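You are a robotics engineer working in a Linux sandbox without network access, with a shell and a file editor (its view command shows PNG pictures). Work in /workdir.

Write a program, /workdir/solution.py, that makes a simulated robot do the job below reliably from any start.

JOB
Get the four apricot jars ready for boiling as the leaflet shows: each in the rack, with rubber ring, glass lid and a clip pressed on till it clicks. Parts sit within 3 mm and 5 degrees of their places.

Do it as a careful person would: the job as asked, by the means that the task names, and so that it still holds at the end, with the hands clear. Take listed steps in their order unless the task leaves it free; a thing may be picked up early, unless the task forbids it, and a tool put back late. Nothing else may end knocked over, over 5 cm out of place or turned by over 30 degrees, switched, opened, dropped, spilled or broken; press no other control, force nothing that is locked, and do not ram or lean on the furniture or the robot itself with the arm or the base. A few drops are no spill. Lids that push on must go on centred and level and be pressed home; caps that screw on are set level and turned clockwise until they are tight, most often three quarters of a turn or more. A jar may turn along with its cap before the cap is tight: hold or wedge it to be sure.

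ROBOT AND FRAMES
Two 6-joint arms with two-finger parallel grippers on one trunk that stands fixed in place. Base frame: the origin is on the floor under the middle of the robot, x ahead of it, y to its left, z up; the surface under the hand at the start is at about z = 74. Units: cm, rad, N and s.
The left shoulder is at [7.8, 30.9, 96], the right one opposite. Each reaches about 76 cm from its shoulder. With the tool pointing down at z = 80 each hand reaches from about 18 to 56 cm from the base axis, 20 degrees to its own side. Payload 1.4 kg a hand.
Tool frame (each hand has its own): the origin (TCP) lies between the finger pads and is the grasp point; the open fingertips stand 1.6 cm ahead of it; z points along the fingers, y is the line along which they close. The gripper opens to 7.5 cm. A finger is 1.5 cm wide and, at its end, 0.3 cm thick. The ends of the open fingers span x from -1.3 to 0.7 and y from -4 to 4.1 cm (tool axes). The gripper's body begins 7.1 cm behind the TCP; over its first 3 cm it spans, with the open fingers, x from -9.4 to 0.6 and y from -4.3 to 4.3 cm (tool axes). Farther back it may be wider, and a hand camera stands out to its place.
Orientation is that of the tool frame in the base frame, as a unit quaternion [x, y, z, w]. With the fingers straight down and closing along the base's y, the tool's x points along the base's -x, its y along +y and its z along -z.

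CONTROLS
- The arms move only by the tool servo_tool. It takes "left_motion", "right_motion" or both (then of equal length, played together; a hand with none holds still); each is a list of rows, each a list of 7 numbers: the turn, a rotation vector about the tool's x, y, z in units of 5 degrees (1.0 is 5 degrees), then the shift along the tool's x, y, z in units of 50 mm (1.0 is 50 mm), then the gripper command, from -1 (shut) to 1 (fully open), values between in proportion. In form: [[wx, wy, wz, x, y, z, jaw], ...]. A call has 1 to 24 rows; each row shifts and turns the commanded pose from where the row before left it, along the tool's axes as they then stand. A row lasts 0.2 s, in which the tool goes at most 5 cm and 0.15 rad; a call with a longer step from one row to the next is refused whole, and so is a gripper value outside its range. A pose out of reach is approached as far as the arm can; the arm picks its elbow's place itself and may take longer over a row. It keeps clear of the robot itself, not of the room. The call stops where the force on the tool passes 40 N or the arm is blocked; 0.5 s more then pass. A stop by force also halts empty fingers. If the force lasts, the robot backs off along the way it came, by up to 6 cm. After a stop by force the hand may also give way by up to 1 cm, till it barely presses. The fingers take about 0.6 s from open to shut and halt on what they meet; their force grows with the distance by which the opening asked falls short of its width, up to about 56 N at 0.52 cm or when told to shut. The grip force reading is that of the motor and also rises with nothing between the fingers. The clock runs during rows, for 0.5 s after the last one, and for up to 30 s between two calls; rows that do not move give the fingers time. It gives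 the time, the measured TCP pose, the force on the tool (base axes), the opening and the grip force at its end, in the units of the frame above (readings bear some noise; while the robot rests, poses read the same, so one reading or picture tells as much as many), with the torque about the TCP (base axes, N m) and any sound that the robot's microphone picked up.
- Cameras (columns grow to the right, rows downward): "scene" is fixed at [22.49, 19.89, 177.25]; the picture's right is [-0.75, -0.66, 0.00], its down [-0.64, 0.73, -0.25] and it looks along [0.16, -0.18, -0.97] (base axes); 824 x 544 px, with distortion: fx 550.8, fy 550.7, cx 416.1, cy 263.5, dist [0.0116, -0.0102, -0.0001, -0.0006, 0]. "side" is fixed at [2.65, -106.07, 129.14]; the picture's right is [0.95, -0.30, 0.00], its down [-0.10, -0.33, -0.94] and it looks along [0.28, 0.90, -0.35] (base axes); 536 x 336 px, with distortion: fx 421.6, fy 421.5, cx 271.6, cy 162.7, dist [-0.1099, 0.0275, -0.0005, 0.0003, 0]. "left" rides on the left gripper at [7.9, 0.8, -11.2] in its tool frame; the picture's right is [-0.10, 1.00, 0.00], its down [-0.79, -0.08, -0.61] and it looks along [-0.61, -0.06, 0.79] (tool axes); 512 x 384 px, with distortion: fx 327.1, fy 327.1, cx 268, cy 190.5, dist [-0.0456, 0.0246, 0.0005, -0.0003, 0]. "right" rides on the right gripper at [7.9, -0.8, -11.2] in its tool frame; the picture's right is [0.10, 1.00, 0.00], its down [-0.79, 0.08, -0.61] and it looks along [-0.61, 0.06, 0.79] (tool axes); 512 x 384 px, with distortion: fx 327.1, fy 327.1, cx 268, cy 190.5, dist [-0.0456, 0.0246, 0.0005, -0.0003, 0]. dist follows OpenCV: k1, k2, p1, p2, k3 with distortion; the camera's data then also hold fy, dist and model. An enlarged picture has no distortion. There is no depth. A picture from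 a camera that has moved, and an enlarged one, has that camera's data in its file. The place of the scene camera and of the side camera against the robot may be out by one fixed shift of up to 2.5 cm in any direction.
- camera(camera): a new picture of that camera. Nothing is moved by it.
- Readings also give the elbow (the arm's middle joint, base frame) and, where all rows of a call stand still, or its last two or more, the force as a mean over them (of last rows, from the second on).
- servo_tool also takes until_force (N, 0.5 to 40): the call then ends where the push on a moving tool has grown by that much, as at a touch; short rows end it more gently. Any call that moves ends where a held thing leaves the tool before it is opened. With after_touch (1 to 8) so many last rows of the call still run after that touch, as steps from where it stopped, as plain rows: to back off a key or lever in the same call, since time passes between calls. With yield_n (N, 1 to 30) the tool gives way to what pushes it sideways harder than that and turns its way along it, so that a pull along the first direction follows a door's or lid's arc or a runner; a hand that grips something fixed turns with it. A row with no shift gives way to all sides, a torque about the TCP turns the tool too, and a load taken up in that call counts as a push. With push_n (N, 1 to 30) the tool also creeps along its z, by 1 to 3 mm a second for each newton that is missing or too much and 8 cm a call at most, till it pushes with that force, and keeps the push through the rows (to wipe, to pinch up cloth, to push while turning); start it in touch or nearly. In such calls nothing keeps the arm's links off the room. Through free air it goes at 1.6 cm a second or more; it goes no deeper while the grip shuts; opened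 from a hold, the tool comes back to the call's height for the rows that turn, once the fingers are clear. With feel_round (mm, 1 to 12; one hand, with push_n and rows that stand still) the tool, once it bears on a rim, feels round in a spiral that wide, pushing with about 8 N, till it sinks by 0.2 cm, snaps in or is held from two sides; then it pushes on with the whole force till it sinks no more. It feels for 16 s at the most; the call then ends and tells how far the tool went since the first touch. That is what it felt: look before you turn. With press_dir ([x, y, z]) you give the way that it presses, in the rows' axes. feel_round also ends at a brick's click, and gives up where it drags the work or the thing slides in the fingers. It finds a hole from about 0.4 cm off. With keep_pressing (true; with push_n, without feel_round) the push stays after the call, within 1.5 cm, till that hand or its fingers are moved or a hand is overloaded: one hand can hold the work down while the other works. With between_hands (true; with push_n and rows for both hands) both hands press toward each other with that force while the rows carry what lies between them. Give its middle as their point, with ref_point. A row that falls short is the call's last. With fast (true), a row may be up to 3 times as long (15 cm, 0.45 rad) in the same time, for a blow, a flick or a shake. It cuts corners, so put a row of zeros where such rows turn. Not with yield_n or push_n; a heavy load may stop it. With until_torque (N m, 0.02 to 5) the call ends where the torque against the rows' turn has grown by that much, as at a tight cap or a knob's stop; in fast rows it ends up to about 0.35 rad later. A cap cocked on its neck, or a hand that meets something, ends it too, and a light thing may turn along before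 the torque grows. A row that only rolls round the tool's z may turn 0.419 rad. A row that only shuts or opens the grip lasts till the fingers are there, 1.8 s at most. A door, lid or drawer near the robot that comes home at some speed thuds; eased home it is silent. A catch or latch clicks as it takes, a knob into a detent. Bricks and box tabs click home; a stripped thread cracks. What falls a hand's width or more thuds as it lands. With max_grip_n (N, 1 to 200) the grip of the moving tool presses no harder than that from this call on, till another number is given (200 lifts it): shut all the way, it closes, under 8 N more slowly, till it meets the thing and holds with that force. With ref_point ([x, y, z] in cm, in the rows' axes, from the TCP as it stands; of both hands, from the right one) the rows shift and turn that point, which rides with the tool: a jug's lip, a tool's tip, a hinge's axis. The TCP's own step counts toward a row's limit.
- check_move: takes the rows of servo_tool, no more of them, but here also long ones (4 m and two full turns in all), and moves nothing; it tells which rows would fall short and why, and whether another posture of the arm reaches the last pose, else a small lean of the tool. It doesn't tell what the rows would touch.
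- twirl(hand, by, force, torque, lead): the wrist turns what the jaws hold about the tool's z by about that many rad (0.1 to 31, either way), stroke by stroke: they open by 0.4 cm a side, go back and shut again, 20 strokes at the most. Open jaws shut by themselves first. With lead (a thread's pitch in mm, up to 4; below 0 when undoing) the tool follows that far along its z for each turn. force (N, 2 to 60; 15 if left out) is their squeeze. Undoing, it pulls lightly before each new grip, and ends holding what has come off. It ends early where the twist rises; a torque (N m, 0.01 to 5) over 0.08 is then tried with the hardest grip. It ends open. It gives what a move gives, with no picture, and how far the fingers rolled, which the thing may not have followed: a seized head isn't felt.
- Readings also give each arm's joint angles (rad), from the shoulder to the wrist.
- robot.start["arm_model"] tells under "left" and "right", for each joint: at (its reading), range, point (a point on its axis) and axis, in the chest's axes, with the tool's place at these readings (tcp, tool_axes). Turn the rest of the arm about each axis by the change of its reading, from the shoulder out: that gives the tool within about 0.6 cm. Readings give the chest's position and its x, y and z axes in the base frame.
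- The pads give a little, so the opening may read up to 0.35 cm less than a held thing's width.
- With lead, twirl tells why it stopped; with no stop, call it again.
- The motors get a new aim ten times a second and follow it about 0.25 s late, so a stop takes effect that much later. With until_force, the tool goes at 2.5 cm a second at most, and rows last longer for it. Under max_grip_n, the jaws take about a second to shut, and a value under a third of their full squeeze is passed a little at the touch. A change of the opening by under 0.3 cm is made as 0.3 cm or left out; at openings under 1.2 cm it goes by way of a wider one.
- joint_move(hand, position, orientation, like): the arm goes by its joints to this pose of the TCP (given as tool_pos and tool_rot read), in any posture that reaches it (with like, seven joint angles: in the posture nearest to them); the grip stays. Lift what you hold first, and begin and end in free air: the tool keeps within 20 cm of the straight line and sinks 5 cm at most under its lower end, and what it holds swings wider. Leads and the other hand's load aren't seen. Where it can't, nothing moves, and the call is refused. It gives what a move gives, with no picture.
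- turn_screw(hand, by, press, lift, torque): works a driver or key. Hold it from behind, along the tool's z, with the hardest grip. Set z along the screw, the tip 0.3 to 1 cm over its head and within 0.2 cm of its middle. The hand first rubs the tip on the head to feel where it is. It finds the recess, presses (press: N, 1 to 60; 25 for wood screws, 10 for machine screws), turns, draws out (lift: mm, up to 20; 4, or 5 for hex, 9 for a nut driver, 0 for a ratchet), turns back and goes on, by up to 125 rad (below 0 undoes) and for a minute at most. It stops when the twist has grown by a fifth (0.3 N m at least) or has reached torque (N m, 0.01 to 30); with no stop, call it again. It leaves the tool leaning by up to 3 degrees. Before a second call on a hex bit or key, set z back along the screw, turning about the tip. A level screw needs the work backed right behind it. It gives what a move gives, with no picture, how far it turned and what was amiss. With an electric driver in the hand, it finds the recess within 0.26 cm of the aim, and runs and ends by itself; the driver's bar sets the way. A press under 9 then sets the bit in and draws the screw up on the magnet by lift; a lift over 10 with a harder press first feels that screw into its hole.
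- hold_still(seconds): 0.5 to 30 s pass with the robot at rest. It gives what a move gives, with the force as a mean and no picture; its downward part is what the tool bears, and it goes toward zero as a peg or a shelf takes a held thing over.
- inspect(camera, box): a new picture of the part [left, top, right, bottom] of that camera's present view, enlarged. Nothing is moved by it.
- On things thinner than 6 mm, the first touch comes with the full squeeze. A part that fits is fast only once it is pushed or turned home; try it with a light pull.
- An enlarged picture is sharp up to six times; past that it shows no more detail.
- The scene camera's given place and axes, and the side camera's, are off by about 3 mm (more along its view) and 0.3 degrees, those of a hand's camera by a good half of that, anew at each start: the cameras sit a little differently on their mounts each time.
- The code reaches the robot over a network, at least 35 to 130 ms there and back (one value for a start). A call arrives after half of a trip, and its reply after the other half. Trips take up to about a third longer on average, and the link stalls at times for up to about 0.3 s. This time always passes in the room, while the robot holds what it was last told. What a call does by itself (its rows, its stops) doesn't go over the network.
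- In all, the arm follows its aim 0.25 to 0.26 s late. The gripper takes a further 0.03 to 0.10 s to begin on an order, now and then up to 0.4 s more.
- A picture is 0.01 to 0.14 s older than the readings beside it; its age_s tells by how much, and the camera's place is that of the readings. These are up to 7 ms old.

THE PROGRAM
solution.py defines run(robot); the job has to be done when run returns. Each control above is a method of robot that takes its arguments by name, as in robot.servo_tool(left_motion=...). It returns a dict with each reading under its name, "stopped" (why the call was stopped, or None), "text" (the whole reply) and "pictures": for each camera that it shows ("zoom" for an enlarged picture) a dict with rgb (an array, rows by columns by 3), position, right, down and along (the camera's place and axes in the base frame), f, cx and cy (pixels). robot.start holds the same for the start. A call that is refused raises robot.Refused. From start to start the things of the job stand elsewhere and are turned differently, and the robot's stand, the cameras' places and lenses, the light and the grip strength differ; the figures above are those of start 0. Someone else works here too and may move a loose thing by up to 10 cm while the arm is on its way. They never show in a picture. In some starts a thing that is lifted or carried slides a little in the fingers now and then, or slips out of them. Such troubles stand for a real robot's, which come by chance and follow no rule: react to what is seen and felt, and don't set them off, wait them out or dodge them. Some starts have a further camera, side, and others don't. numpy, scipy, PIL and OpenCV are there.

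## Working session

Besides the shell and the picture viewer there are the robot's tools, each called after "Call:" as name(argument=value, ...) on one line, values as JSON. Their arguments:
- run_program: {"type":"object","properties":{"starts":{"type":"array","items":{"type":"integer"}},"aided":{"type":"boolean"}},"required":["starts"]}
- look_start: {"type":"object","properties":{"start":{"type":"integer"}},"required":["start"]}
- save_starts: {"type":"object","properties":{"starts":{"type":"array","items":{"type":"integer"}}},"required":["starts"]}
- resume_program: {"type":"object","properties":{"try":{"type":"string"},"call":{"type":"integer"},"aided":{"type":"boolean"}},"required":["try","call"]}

Start 0 reads:
t: 0.0
left_tool_pos: [28.24, 43.06, 95.64]
left_tool_rot: [-0.006, 1.0, 0.002, -0.008]
left_contact_force: [0.2, 1.1, -0.4]
left_ft_torque: [0.03, -0.01, 0.01]
left_width: 7.5
left_grasp_force: 0.0
left_joint angles: [-0.45, 0.11, 0.0, 1.805, 1.237, 1.581, -0.438]
left_elbow: [10.38, 32.1, 122.19]
right_tool_pos: [34.38, -19.12, 95.86]
right_tool_rot: [-0.004, 1.0, 0.007, -0.002]
right_contact_force: [0.2, 0.7, 0.0]
right_ft_torque: [0.04, 0.0, -0.02]
right_width: 7.5
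right_grasp_force: 0.0
right_joint angles: [0.314, 0.283, 0.0, 1.587, 1.272, 1.557, 0.305]
right_elbow: [14.87, -27.11, 121.32]
chest position: [-0.01, 0.01, 95.99]
chest axes: [[1.0, 0.0, 0.0], [0.0, 1.0, 0.0], [0.0, 0.0, 1.0]]
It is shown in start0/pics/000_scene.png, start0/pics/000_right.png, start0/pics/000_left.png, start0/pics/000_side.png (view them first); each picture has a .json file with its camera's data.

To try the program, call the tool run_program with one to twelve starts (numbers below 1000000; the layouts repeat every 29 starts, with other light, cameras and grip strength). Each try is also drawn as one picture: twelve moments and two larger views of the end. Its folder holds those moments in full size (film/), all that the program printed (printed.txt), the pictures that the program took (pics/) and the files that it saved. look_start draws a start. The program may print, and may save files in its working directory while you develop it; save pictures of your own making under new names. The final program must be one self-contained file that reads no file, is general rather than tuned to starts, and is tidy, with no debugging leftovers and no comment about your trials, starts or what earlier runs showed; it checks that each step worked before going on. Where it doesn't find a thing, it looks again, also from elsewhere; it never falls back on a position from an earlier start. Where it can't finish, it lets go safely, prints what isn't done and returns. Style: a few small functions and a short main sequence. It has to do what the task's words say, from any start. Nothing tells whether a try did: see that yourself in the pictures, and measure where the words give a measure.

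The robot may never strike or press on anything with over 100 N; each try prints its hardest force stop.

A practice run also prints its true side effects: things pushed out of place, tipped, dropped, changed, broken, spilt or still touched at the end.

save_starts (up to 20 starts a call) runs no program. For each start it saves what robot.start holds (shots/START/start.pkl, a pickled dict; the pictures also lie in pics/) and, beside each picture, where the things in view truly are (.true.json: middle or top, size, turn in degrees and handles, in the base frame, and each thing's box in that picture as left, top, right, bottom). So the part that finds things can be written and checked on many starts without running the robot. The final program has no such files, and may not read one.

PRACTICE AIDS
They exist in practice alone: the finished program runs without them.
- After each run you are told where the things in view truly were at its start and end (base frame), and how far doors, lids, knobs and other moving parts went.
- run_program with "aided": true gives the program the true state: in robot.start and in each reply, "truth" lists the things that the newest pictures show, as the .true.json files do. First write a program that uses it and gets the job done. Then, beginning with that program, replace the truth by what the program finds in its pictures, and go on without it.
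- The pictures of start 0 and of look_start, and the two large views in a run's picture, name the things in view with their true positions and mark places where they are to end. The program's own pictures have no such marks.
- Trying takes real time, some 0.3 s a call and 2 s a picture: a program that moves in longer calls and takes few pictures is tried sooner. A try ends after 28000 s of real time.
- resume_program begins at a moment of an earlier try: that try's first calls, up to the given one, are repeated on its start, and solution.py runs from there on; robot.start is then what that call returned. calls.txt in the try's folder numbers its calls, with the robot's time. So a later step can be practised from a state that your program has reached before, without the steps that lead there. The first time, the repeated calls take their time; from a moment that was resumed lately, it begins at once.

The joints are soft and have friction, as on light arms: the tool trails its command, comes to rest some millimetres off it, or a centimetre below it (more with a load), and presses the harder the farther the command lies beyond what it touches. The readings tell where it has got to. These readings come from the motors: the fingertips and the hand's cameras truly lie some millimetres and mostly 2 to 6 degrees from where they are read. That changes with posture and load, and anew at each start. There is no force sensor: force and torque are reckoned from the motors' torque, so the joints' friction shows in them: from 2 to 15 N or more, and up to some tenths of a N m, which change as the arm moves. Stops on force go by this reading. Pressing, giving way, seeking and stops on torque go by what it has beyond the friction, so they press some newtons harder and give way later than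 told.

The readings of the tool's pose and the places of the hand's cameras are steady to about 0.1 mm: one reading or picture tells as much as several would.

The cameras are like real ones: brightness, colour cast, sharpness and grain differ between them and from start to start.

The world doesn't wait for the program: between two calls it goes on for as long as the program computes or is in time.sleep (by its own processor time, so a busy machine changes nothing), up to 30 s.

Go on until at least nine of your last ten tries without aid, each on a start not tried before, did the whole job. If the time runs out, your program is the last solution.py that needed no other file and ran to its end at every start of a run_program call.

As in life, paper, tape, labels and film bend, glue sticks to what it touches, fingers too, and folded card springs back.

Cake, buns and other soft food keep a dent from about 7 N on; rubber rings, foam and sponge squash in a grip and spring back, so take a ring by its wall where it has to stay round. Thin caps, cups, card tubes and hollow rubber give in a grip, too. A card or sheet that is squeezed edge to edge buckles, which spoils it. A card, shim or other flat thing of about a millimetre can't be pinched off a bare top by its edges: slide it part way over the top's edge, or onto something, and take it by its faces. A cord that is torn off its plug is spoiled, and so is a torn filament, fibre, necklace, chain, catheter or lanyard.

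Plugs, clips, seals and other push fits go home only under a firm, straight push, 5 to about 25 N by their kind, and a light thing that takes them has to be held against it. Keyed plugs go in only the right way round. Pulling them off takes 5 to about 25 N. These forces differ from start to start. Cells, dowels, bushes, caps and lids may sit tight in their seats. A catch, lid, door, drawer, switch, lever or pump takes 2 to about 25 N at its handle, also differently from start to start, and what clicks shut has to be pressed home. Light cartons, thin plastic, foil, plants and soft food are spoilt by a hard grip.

```bash
cd /workdir; ls -laR . | head -50; cat start0/pics/*.json; nproc; free -g; python3 -c "import numpy, scipy, cv2, PIL, sys; print(sys.version, numpy.__version__, scipy.__version__, cv2.__version__)"
```

```text
.:
total 16
drwxr-xr-x  4 agent agent 4096 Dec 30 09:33 .
drwxr-xr-x 22 root  root  4096 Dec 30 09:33 ..
drwxr-xr-x  2 agent agent 4096 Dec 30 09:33 pics
drwxr-xr-x  3 agent agent 4096 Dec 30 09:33 start0

./pics:
total 8
drwxr-xr-x 2 agent agent 4096 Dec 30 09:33 .
drwxr-xr-x 4 agent agent 4096 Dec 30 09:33 ..

./start0:
total 12
drwxr-xr-x 3 agent agent 4096 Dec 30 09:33 .
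drwxr-xr-x 4 agent agent 4096 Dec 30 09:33 ..
drwxr-xr-x 2 agent agent 4096 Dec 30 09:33 pics

./start0/pics:
total 1452
drwxr-xr-x 2 agent agent   4096 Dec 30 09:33 .
drwxr-xr-x 3 agent agent   4096 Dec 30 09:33 ..
-rw-r--r-- 1 agent agent    275 Jan  1  1970 000_left.json
-rw-r--r-- 1 agent agent 242885 Jan  1  1970 000_left.png
-rw-r--r-- 1 agent agent    276 Jan  1  1970 000_right.json
-rw-r--r-- 1 agent agent 244543 Jan  1  1970 000_right.png
-rw-r--r-- 1 agent agent    275 Jan  1  1970 000_scene.json
-rw-r--r-- 1 agent agent 698501 Jan  1  1970 000_scene.png
-rw-r--r-- 1 agent agent    275 Jan  1  1970 000_side.json
-rw-r--r-- 1 agent agent 269168 Jan  1  1970 000_side.png
{"position": [20.5, 43.68, 106.99], "right": [0.0842, 0.9964, 0.0034], "down": [0.7982, -0.0695, 0.5984], "along": [0.5966, -0.0476, -0.8012], "f": 327.1, "cx": 268.0, "cy": 190.5, "fy": 327.1, "dist": [-0.0456, 0.0246, 0.0005, -0.0003, 0], "model": "radial", "age_s": 0.031}{"position": [26.57, -20.13, 107.11], "right": [-0.1076, 0.9941, 0.0147], "down": [0.7896, 0.0764, 0.6088], "along": [0.6041, 0.0771, -0.7932], "f": 327.1, "cx": 268.0, "cy": 190.5, "fy": 327.1, "dist": [-0.0456, 0.0246, 0.0005, -0.0003, 0], "model": "radial", "age_s": 0.045}{"position": [22.49, 19.89, 177.25], "right": [-0.7528, -0.6582, 0.0], "down": [-0.6381, 0.7298, -0.2453], "along": [0.1615, -0.1847, -0.9694], "f": 550.8, "cx": 416.1, "cy": 263.5, "fy": 550.7, "dist": [0.0116, -0.0102, -0.0001, -0.0006, 0], "model": "radial", "age_s": 0.1}{"position": [2.65, -106.07, 129.14], "right": [0.9543, -0.2989, 0.0], "down": [-0.1034, -0.3302, -0.9382], "along": [0.2804, 0.8953, -0.346], "f": 421.6, "cx": 271.6, "cy": 162.7, "fy": 421.5, "dist": [-0.1099, 0.0275, -0.0005, 0.0003, 0], "model": "radial", "age_s": 0.106}2
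               total        used        free      shared  buff/cache   available
Mem:               3           0           3           0           0           3
Swap:              0           0           0
3.13.15 (main, Aug  5 2026, 12:25:43) [GCC 15.3.0] 2.3.5 1.16.1 4.12.0
```

View /workdir/start0/pics/000_scene.png

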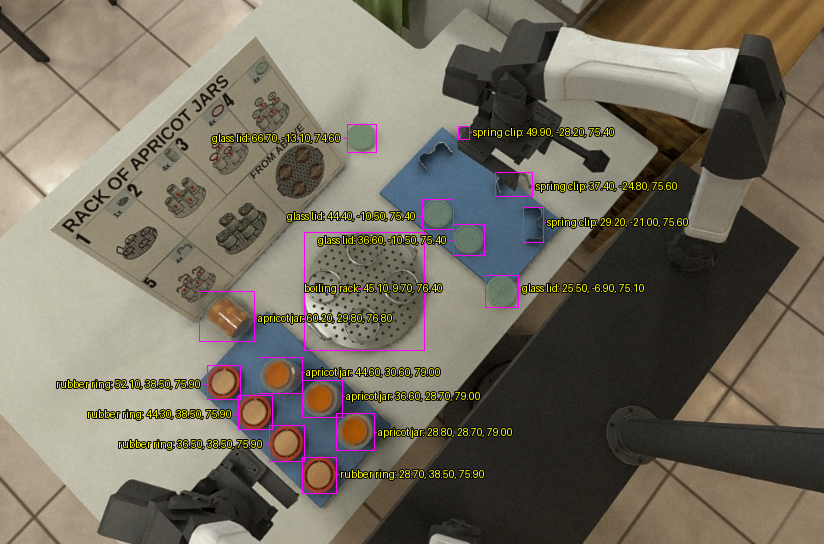

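View /workdir/start0/pics/000_right.png

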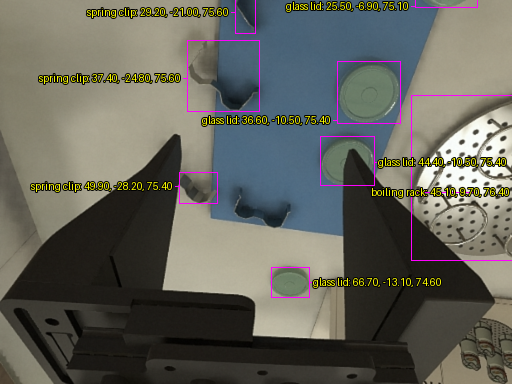

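View /workdir/start0/pics/000_left.png

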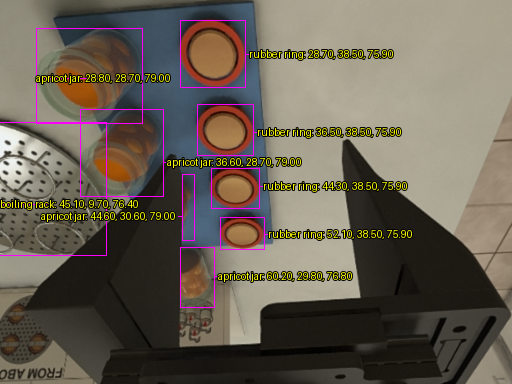

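View /workdir/start0/pics/000_side.png

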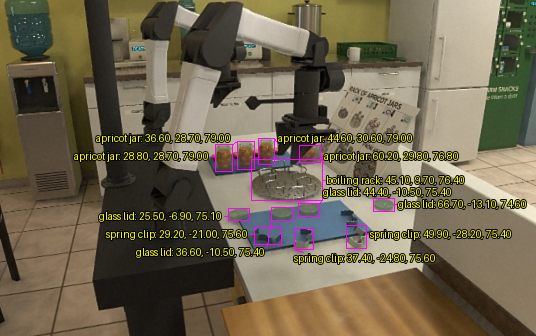

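Call:
save_starts(starts=[0,1,2,3,4,5,6,7,8,9,10,11,12,13,14,15,16,17,18,19])

```text
shots/0: start.pkl, pics/000_scene.true.json, pics/000_right.true.json, pics/000_left.true.json, pics/000_side.true.json
shots/1: start.pkl, pics/000_scene.true.json, pics/000_right.true.json, pics/000_left.true.json, pics/000_side.true.json
shots/2: start.pkl, pics/000_scene.true.json, pics/000_right.true.json, pics/000_left.true.json, pics/000_side.true.json
shots/3: start.pkl, pics/000_scene.true.json, pics/000_right.true.json, pics/000_left.true.json, pics/000_side.true.json
shots/4: start.pkl, pics/000_scene.true.json, pics/000_right.true.json, pics/000_left.true.json, pics/000_side.true.json
shots/5: start.pkl, pics/000_scene.true.json, pics/000_right.true.json, pics/000_left.true.json, pics/000_side.true.json
shots/6: start.pkl, pics/000_scene.true.json, pics/000_right.true.json, pics/000_left.true.json, pics/000_side.true.json
shots/7: start.pkl, pics/000_scene.true.json, pics/000_right.true.json, pics/000_left.true.json, pics/000_side.true.json
shots/8: start.pkl, pics/000_scene.true.json, pics/000_right.true.json, pics/000_left.true.json, pics/000_side.true.json
shots/9: start.pkl, pics/000_scene.true.json, pics/000_right.true.json, pics/000_left.true.json, pics/000_side.true.json
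shots/10: start.pkl, pics/000_scene.true.json, pics/000_right.true.json, pics/000_left.true.json, pics/000_side.true.json
shots/11: start.pkl, pics/000_scene.true.json, pics/000_right.true.json, pics/000_left.true.json, pics/000_side.true.json
shots/12: start.pkl, pics/000_scene.true.json, pics/000_right.true.json, pics/000_left.true.json, pics/000_side.true.json
shots/13: start.pkl, pics/000_scene.true.json, pics/000_right.true.json, pics/000_left.true.json, pics/000_side.true.json
shots/14: start.pkl, pics/000_scene.true.json, pics/000_right.true.json, pics/000_left.true.json, pics/000_side.true.json
shots/15: start.pkl, pics/000_scene.true.json, pics/000_right.true.json, pics/000_left.true.json, pics/000_side.true.json
shots/16: start.pkl, pics/000_scene.true.json, pics/000_right.true.json, pics/000_left.true.json, pics/000_side.true.json
shots/17: start.pkl, pics/000_scene.true.json, pics/000_right.true.json, pics/000_left.true.json, pics/000_side.true.json
shots/18: start.pkl, pics/000_scene.true.json, pics/000_right.true.json, pics/000_left.true.json, pics/000_side.true.json
shots/19: start.pkl, pics/000_scene.true.json, pics/000_right.true.json, pics/000_left.true.json, pics/000_side.true.json
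```

Call:
save_starts(starts=[20,21,22,23,24,25,26,27,28,29,30,31])

```text
shots/20: start.pkl, pics/000_scene.true.json, pics/000_right.true.json, pics/000_left.true.json, pics/000_side.true.json
shots/21: start.pkl, pics/000_scene.true.json, pics/000_right.true.json, pics/000_left.true.json, pics/000_side.true.json
shots/22: start.pkl, pics/000_scene.true.json, pics/000_right.true.json, pics/000_left.true.json, pics/000_side.true.json
shots/23: start.pkl, pics/000_scene.true.json, pics/000_right.true.json, pics/000_left.true.json, pics/000_side.true.json
shots/24: start.pkl, pics/000_scene.true.json, pics/000_right.true.json, pics/000_left.true.json, pics/000_side.true.json
shots/25: start.pkl, pics/000_scene.true.json, pics/000_right.true.json, pics/000_left.true.json, pics/000_side.true.json
shots/26: start.pkl, pics/000_scene.true.json, pics/000_right.true.json, pics/000_left.true.json, pics/000_side.true.json
shots/27: start.pkl, pics/000_scene.true.json, pics/000_right.true.json, pics/000_left.true.json, pics/000_side.true.json
shots/28: start.pkl, pics/000_scene.true.json, pics/000_right.true.json, pics/000_left.true.json, pics/000_side.true.json
shots/29: start.pkl, pics/000_scene.true.json, pics/000_right.true.json, pics/000_left.true.json, pics/000_side.true.json
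shots/30: start.pkl, pics/000_scene.true.json, pics/000_right.true.json, pics/000_left.true.json, pics/000_side.true.json
shots/31: start.pkl, pics/000_scene.true.json, pics/000_right.true.json, pics/000_left.true.json, pics/000_side.true.json
```

```bash
cd /workdir; ls shots/0 shots/0/pics; cat shots/0/pics/000_scene.true.json; python3 -c "
import pickle
s=pickle.load(open('shots/0/start.pkl','rb'))
for k,v in s.items():
    if k=='pictures':
        for c,p in v.items(): print(c,{kk:(vv.shape if hasattr(vv,'shape') and kk=='rgb' else vv) for kk,vv in p.items()})
    else: print(k,repr(v))
"
```

```text
shots/0:
pics
start.pkl

shots/0/pics:
000_left.json
000_left.png
000_left.true.json
000_right.json
000_right.png
000_right.true.json
000_scene.json
000_scene.png
000_scene.true.json
000_side.json
000_side.png
000_side.true.json
{"time_s": 0.0, "things": [{"name": "boiling rack", "centre": [45.1, 9.7, 76.4], "size": [23.9, 22.4, 4.9], "yaw": -94.0, "tilt": 0, "foot_top_z": [74.0, 78.9], "box": [304, 232, 424, 350]}, {"name": "apricot jar", "centre": [28.8, 28.7, 79.0], "size": [5.8, 5.8, 8.4], "yaw": -90.0, "tilt": 0, "foot_top_z": [74.8, 83.2], "box": [336, 413, 374, 450]}, {"name": "rubber ring", "centre": [28.7, 38.5, 75.9], "size": [5.8, 5.8, 0.3], "yaw": -90.0, "tilt": 0, "foot_top_z": [75.8, 76.1], "box": [302, 457, 336, 493]}, {"name": "glass lid", "centre": [25.5, -6.9, 75.1], "size": [5.8, 5.8, 1.2], "yaw": -57.0, "tilt": 11, "foot_top_z": [73.9, 76.4], "box": [485, 275, 518, 307]}, {"name": "apricot jar", "centre": [36.6, 28.7, 79.0], "size": [5.8, 5.8, 8.4], "yaw": -90.0, "tilt": 0, "foot_top_z": [74.8, 83.2], "box": [302, 380, 342, 417]}, {"name": "rubber ring", "centre": [36.5, 38.5, 75.9], "size": [5.8, 5.8, 0.3], "yaw": -90.0, "tilt": 0, "foot_top_z": [75.8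, 76.1], "box": [269, 425, 304, 461]}, {"name": "glass lid", "centre": [36.6, -10.5, 75.4], "size": [5.8, 5.8, 1.2], "yaw": -90.0, "tilt": 0, "foot_top_z": [74.8, 76.0], "box": [453, 224, 484, 255]}, {"name": "apricot jar", "centre": [44.6, 30.6, 79.0], "size": [5.8, 5.8, 8.4], "yaw": 167.0, "tilt": 0, "foot_top_z": [74.8, 83.2], "box": [259, 357, 302, 393]}, {"name": "rubber ring", "centre": [44.3, 38.5, 75.9], "size": [5.8, 5.8, 0.3], "yaw": -90.0, "tilt": 0, "foot_top_z": [75.8, 76.1], "box": [238, 395, 272, 429]}, {"name": "glass lid", "centre": [44.4, -10.5, 75.4], "size": [5.8, 5.8, 1.2], "yaw": -90.0, "tilt": 0, "foot_top_z": [74.8, 76.0], "box": [422, 199, 453, 229]}, {"name": "apricot jar", "centre": [60.2, 29.8, 76.8], "size": [5.8, 5.8, 8.4], "yaw": -85.0, "tilt": 89, "foot_top_z": [72.7, 81.0], "box": [199, 291, 254, 341]}, {"name": "rubber ring", "centre": [52.1, 38.5, 75.9], "size": [5.8, 5.8, 0.3], "yaw": -90.0, "tilt": 0, "foot_top_z": [75.8, 76.1], "box": [207, 365, 240, 399]}, {"name": "glass lid", "centre": [66.7, -13.1, 74.6], "size": [5.8, 5.8, 1.2], "yaw": -11.0, "tilt": 0, "foot_top_z": [74.0, 75.2], "box": [347, 124, 376, 152]}, {"name": "spring clip", "centre": [49.9, -28.2, 75.4], "size": [6.7, 1.6, 3.2], "yaw": 46.0, "tilt": 117, "foot_top_z": [74.0, 76.9], "box": [458, 126, 469, 139]}, {"name": "spring clip", "centre": [37.4, -24.8, 75.6], "size": [6.7, 1.6, 3.2], "yaw": 56.0, "tilt": 90, "foot_top_z": [74.8, 76.4], "box": [495, 172, 532, 196]}, {"name": "spring clip", "centre": [29.2, -21.0, 75.6], "size": [6.7, 1.6, 3.2], "yaw": -46.0, "tilt": 90, "foot_top_z": [74.8, 76.4], "box": [523, 207, 543, 242]}]}stopped None
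text 't: 0.0\nleft_tool_pos: [28.24, 43.06, 95.64]\nleft_tool_rot: [-0.006, 1.0, 0.002, -0.008]\nleft_contact_force: [0.2, 1.1, -0.4]\nleft_ft_torque: [0.03, -0.01, 0.01]\nleft_width: 7.5\nleft_grasp_force: 0.0\nleft_joint angles: [-0.45, 0.11, 0.0, 1.805, 1.237, 1.581, -0.438]\nleft_elbow: [10.38, 32.1, 122.19]\nright_tool_pos: [34.38, -19.12, 95.86]\nright_tool_rot: [-0.004, 1.0, 0.007, -0.002]\nright_contact_force: [0.2, 0.7, 0.0]\nright_ft_torque: [0.04, 0.0, -0.02]\nright_width: 7.5\nright_grasp_force: 0.0\nright_joint angles: [0.314, 0.283, 0.0, 1.587, 1.272, 1.557, 0.305]\nright_elbow: [14.87, -27.11, 121.32]\nchest position: [-0.01, 0.01, 95.99]\nchest axes: [[1.0, 0.0, 0.0], [0.0, 1.0, 0.0], [0.0, 0.0, 1.0]]'
t 0.0
left_tool_pos [28.24, 43.06, 95.64]
left_tool_rot [-0.006, 1.0, 0.002, -0.008]
left_contact_force [0.2, 1.1, -0.4]
left_ft_torque [0.03, -0.01, 0.01]
left_width 7.5
left_grasp_force 0.0
left_joint angles [-0.45, 0.11, 0.0, 1.805, 1.237, 1.581, -0.438]
left_elbow [10.38, 32.1, 122.19]
right_tool_pos [34.38, -19.12, 95.86]
right_tool_rot [-0.004, 1.0, 0.007, -0.002]
right_contact_force [0.2, 0.7, 0.0]
right_ft_torque [0.04, 0.0, -0.02]
right_width 7.5
right_grasp_force 0.0
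right_joint angles [0.314, 0.283, 0.0, 1.587, 1.272, 1.557, 0.305]
right_elbow [14.87, -27.11, 121.32]
chest position [-0.01, 0.01, 95.99]
chest axes [[1.0, 0.0, 0.0], [0.0, 1.0, 0.0], [0.0, 0.0, 1.0]]
scene {'position': array([ 22.49,  19.89, 177.25]), 'right': array([-0.7528, -0.6582,  0.    ]), 'down': array([-0.6381,  0.7298, -0.2453]), 'along': array([ 0.1615, -0.1847, -0.9694]), 'f': 550.8, 'cx': 416.1, 'cy': 263.5, 'fy': 550.7, 'dist': array([ 0.0116, -0.0102, -0.0001, -0.0006,  0.    ]), 'model': 'radial', 'age_s': 0.1, 'rgb': (544, 824, 3)}
right {'position': array([ 26.57, -20.13, 107.11]), 'right': array([-0.1076,  0.9941,  0.0147]), 'down': array([0.7896, 0.0764, 0.6088]), 'along': array([ 0.6041,  0.0771, -0.7932]), 'f': 327.1, 'cx': 268.0, 'cy': 190.5, 'fy': 327.1, 'dist': array([-0.0456,  0.0246,  0.0005, -0.0003,  0.    ]), 'model': 'radial', 'age_s': 0.045, 'rgb': (384, 512, 3)}
left {'position': array([ 20.5 ,  43.68, 106.99]), 'right': array([0.0842, 0.9964, 0.0034]), 'down': array([ 0.7982, -0.0695,  0.5984]), 'along': array([ 0.5966, -0.0476, -0.8012]), 'f': 327.1, 'cx': 268.0, 'cy': 190.5, 'fy': 327.1, 'dist': array([-0.0456,  0.0246,  0.0005, -0.0003,  0.    ]), 'model': 'radial', 'age_s': 0.031, 'rgb': (384, 512, 3)}
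side {'position': array([   2.65, -106.07,  129.14]), 'right': array([ 0.9543, -0.2989,  0.    ]), 'down': array([-0.1034, -0.3302, -0.9382]), 'along': array([ 0.2804,  0.8953, -0.346 ]), 'f': 421.6, 'cx': 271.6, 'cy': 162.7, 'fy': 421.5, 'dist': array([-0.1099,  0.0275, -0.0005,  0.0003,  0.    ]), 'model': 'radial', 'age_s': 0.106, 'rgb': (336, 536, 3)}
arm_model {'left': {'at': [-0.45117, 0.10996, 0.0, 1.80554, 1.23831, 1.58197, -0.43895], 'range': [[-2.58309, 3.01942], [-1.53589, 2.05949], [0.0, 0.0], [0.03491, 3.05433], [-1.53589, 1.53589], [0.03491, 3.10669], [-2.05949, 2.05949]], 'point': [[6.0, 30.0, -4.09], [7.8, 30.87, 0.0], [7.8, 30.87, 0.0], [10.41, 32.13, 26.24], [32.99, 43.07, 23.61], [36.46, 44.75, 16.16], [32.85, 43.05, 12.68]], 'axis': [[0.0, 0.0, -1.0], [-0.436, 0.9, 0.0], [0.0, 0.0, 0.0], [-0.436, 0.9, 0.0], [-0.436, 0.9, 0.0], [0.8999, 0.4359, -0.0122], [0.0158, -0.0047, 0.9999]], 'slides': [False, False, False, False, False, False, False], 'tcp': [28.24, 43.06, -0.35], 'tool_axes': [[-0.9998, -0.0122, 0.0158], [-0.0121, 0.9999, 0.0049], [-0.0158, 0.0047, -0.9999]]}, 'right': {'at': [0.31433, 0.28292, 0.0, 1.58685, 1.27165, 1.55614, 0.30508], 'range': [[-2.58309, 3.01942], [-1.53589, 2.05949], [0.0, 0.0], [0.03491, 3.05433], [-1.53589, 1.53589], [0.03491, 3.10669], [-2.05949, 2.05949]], 'point': [[6.0, -30.0, -4.09], [7.9, -29.38, 0.0], [7.9, -29.38, 0.0], [14.91, -27.1, 25.35], [38.86, -19.32, 23.87], [42.62, -18.1, 16.47], [38.84, -19.27, 12.94]], 'axis': [[0.0, 0.0, 1.0], [-0.3091, 0.951, 0.0], [0.0, 0.0, 0.0], [-0.3091, 0.951, 0.0], [-0.3091, 0.951, 0.0], [-0.951, -0.3091, -0.0001], [-0.0045, 0.014, -0.9999]], 'slides': [False, False, False, False, False, False, False], 'tcp': [34.39, -19.13, -0.14], 'tool_axes': [[-1.0, -0.0092, 0.0043], [-0.0091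, 0.9999, 0.014], [-0.0045, 0.014, -0.9999]]}}
```

```bash
cd /workdir; mkdir -p dev tmp; cat > dev/m1.py <<'E'
import pickle, cv2, numpy as np, sys
ims=[]
for i in range(32):
    s=pickle.load(open(f'shots/{i}/start.pkl','rb'))
    im=s['pictures']['scene']['rgb'][:,:,::-1].copy()
    cv2.putText(im,str(i),(5,25),0,0.9,(0,255,255),2)
    ims.append(im)
    print(i,im.shape,list(s['pictures']),s['pictures']['scene']['position'],s['pictures']['scene']['f'],s['left_tool_pos'],s['right_tool_pos'],s['chest position'])
for k in range(8):
    a=[cv2.resize(x,(824,544)) for x in ims[4*k:4*k+4]]
    cv2.imwrite(f'tmp/m{k}.png',np.vstack([np.hstack(a[:2]),np.hstack(a[2:])]))
E
python3 dev/m1.py
```

```text
0 (544, 824, 3) ['scene', 'right', 'left', 'side'] [ 22.49  19.89 177.25] 550.8 [28.24, 43.06, 95.64] [34.38, -19.12, 95.86] [-0.01, 0.01, 95.99]
1 (544, 824, 3) ['scene', 'right', 'left', 'side'] [ 23.58  40.07 176.61] 667.6 [30.6, 54.1, 95.86] [31.42, -10.28, 95.91] [-0.0, 0.0, 95.99]
2 (544, 824, 3) ['scene', 'right', 'left', 'side'] [ 16.62  11.55 176.74] 663.7 [28.89, 42.03, 95.5] [31.73, -23.47, 100.9] [0.03, 0.0, 96.02]
3 (544, 824, 3) ['scene', 'right', 'left', 'side'] [ 34.47  29.49 175.44] 563.9 [29.65, 40.1, 98.37] [28.07, -27.67, 95.81] [0.01, 0.01, 95.99]
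4 (544, 824, 3) ['scene', 'right', 'left', 'side'] [ 22.18  21.21 179.76] 638.9 [29.2, 15.78, 100.37] [30.28, -14.2, 100.77] [0.01, 0.01, 95.99]
5 (544, 824, 3) ['scene', 'right', 'left', 'side'] [ 24.56  26.42 176.24] 535.2 [29.06, 41.79, 95.77] [31.96, -23.22, 102.61] [0.01, -0.0, 96.0]
6 (544, 824, 3) ['scene', 'right', 'left', 'side'] [ -7.44  31.3  206.76] 747.4 [30.43, 14.84, 101.33] [34.88, -18.16, 95.86] [-0.01, 0.01, 96.0]
7 (544, 824, 3) ['scene', 'right', 'left', 'side'] [ 11.33  13.27 176.67] 657.8 [25.83, 46.88, 95.55] [30.85, -12.65, 95.82] [0.0, -0.0, 95.99]
8 (544, 824, 3) ['scene', 'right', 'left', 'side'] [ 22.74  21.03 178.04] 624.0 [30.09, 14.28, 100.15] [28.66, -16.85, 100.12] [-0.01, 0.02, 96.0]
9 (544, 824, 3) ['scene', 'right', 'left', 'side'] [ 12.23  11.64 176.51] 637.6 [28.05, 43.59, 95.43] [32.65, -22.18, 100.59] [-0.01, 0.0, 96.0]
10 (544, 824, 3) ['scene', 'right', 'left', 'side'] [ 27.73  31.14 171.12] 566.8 [29.14, 40.98, 95.75] [31.41, -23.84, 95.73] [-0.0, -0.01, 96.02]
11 (544, 824, 3) ['scene', 'right', 'left', 'side'] [ 13.28  23.7  174.37] 644.0 [27.75, 43.94, 95.54] [30.27, -13.95, 95.81] [0.0, -0.0, 96.0]
12 (544, 824, 3) ['scene', 'right', 'left', 'side'] [ 26.41  30.23 174.26] 609.5 [29.37, 40.77, 95.67] [28.21, -17.67, 99.76] [0.01, -0.01, 95.99]
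13 (544, 824, 3) ['scene', 'right', 'left', 'side'] [ 16.09  10.2  176.16] 674.4 [29.58, 40.78, 95.6] [35.92, -24.02, 95.93] [0.0, 0.01, 96.0]
14 (544, 824, 3) ['scene', 'right', 'left', 'side'] [  5.1   39.87 208.7 ] 747.4 [34.64, 18.86, 95.96] [31.09, -11.9, 95.83] [-0.0, -0.01, 96.0]
15 (544, 824, 3) ['scene', 'right', 'left', 'side'] [ 32.02  -3.33 178.06] 577.4 [28.6, 42.13, 99.09] [32.56, -22.17, 95.94] [0.01, -0.01, 95.98]
16 (544, 824, 3) ['scene', 'right', 'left', 'side'] [  2.4   27.46 207.94] 747.4 [25.03, 10.35, 102.01] [34.53, -18.72, 95.81] [-0.01, 0.0, 95.99]
17 (544, 824, 3) ['scene', 'right', 'left', 'side'] [ 18.4   20.57 176.94] 620.1 [29.58, 41.05, 95.62] [33.52, -20.87, 98.69] [0.01, 0.01, 96.0]
18 (544, 824, 3) ['scene', 'right', 'left', 'side'] [ 13.19  33.53 180.04] 593.3 [30.24, 13.99, 95.75] [30.67, -12.6, 95.89] [-0.01, 0.02, 96.01]
19 (544, 824, 3) ['scene', 'right', 'left', 'side'] [ 27.11  20.27 187.45] 689.4 [31.6, 24.06, 95.79] [28.67, -42.46, 95.55] [-0.0, -0.0, 96.0]
20 (544, 824, 3) ['scene', 'right', 'left', 'side'] [ 13.83  29.85 175.09] 651.7 [30.48, 13.07, 95.95] [33.89, -20.29, 95.92] [0.0, 0.0, 96.01]
21 (544, 824, 3) ['scene', 'right', 'left', 'side'] [ 23.77  32.57 179.67] 683.1 [30.77, 54.12, 95.78] [32.23, -8.41, 95.92] [-0.0, 0.01, 96.01]
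22 (544, 824, 3) ['scene', 'right', 'left', 'side'] [  3.56   5.14 173.9 ] 747.4 [27.61, 44.27, 95.6] [29.12, -16.05, 100.49] [0.01, -0.01, 96.0]
23 (544, 824, 3) ['scene', 'right', 'left', 'side'] [  2.2   35.49 208.24] 747.4 [32.13, 23.24, 99.35] [26.56, -6.04, 95.94] [-0.0, 0.02, 96.0]
24 (544, 824, 3) ['scene', 'right', 'left', 'side'] [-10.39  32.08 204.52] 747.4 [30.52, 13.92, 101.04] [35.36, -17.3, 96.01] [-0.01, -0.01, 95.99]
25 (544, 824, 3) ['scene', 'right', 'left', 'side'] [ 10.08  12.62 174.05] 649.9 [28.26, 42.44, 95.59] [31.35, -24.15, 98.06] [-0.01, -0.01, 96.02]
26 (544, 824, 3) ['scene', 'right', 'left', 'side'] [ 20.77  18.72 179.67] 583.3 [30.43, 54.42, 96.09] [25.58, -9.24, 102.16] [0.01, -0.0, 96.01]
27 (544, 824, 3) ['scene', 'right', 'left', 'side'] [  2.65  -4.07 172.72] 723.2 [26.87, 45.14, 95.54] [29.24, -15.84, 102.57] [0.01, 0.0, 96.0]
28 (544, 824, 3) ['scene', 'right', 'left', 'side'] [ 17.77  16.11 177.4 ] 657.4 [28.61, 42.38, 95.6] [31.0, -24.44, 99.42] [0.0, -0.0, 95.99]
29 (544, 824, 3) ['scene', 'right', 'left', 'side'] [ 15.01  24.55 174.84] 566.5 [28.53, 43.09, 98.28] [34.49, -18.95, 95.88] [0.01, -0.01, 96.02]
30 (544, 824, 3) ['scene', 'right', 'left', 'side'] [ 15.35  22.24 177.7 ] 669.0 [30.61, 54.13, 95.83] [30.33, -13.51, 95.87] [-0.01, 0.01, 95.99]
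31 (544, 824, 3) ['scene', 'right', 'left', 'side'] [ 41.45   7.61 178.01] 472.9 [29.22, 42.06, 99.44] [32.44, -22.48, 100.72] [0.0, 0.01, 96.0]
```

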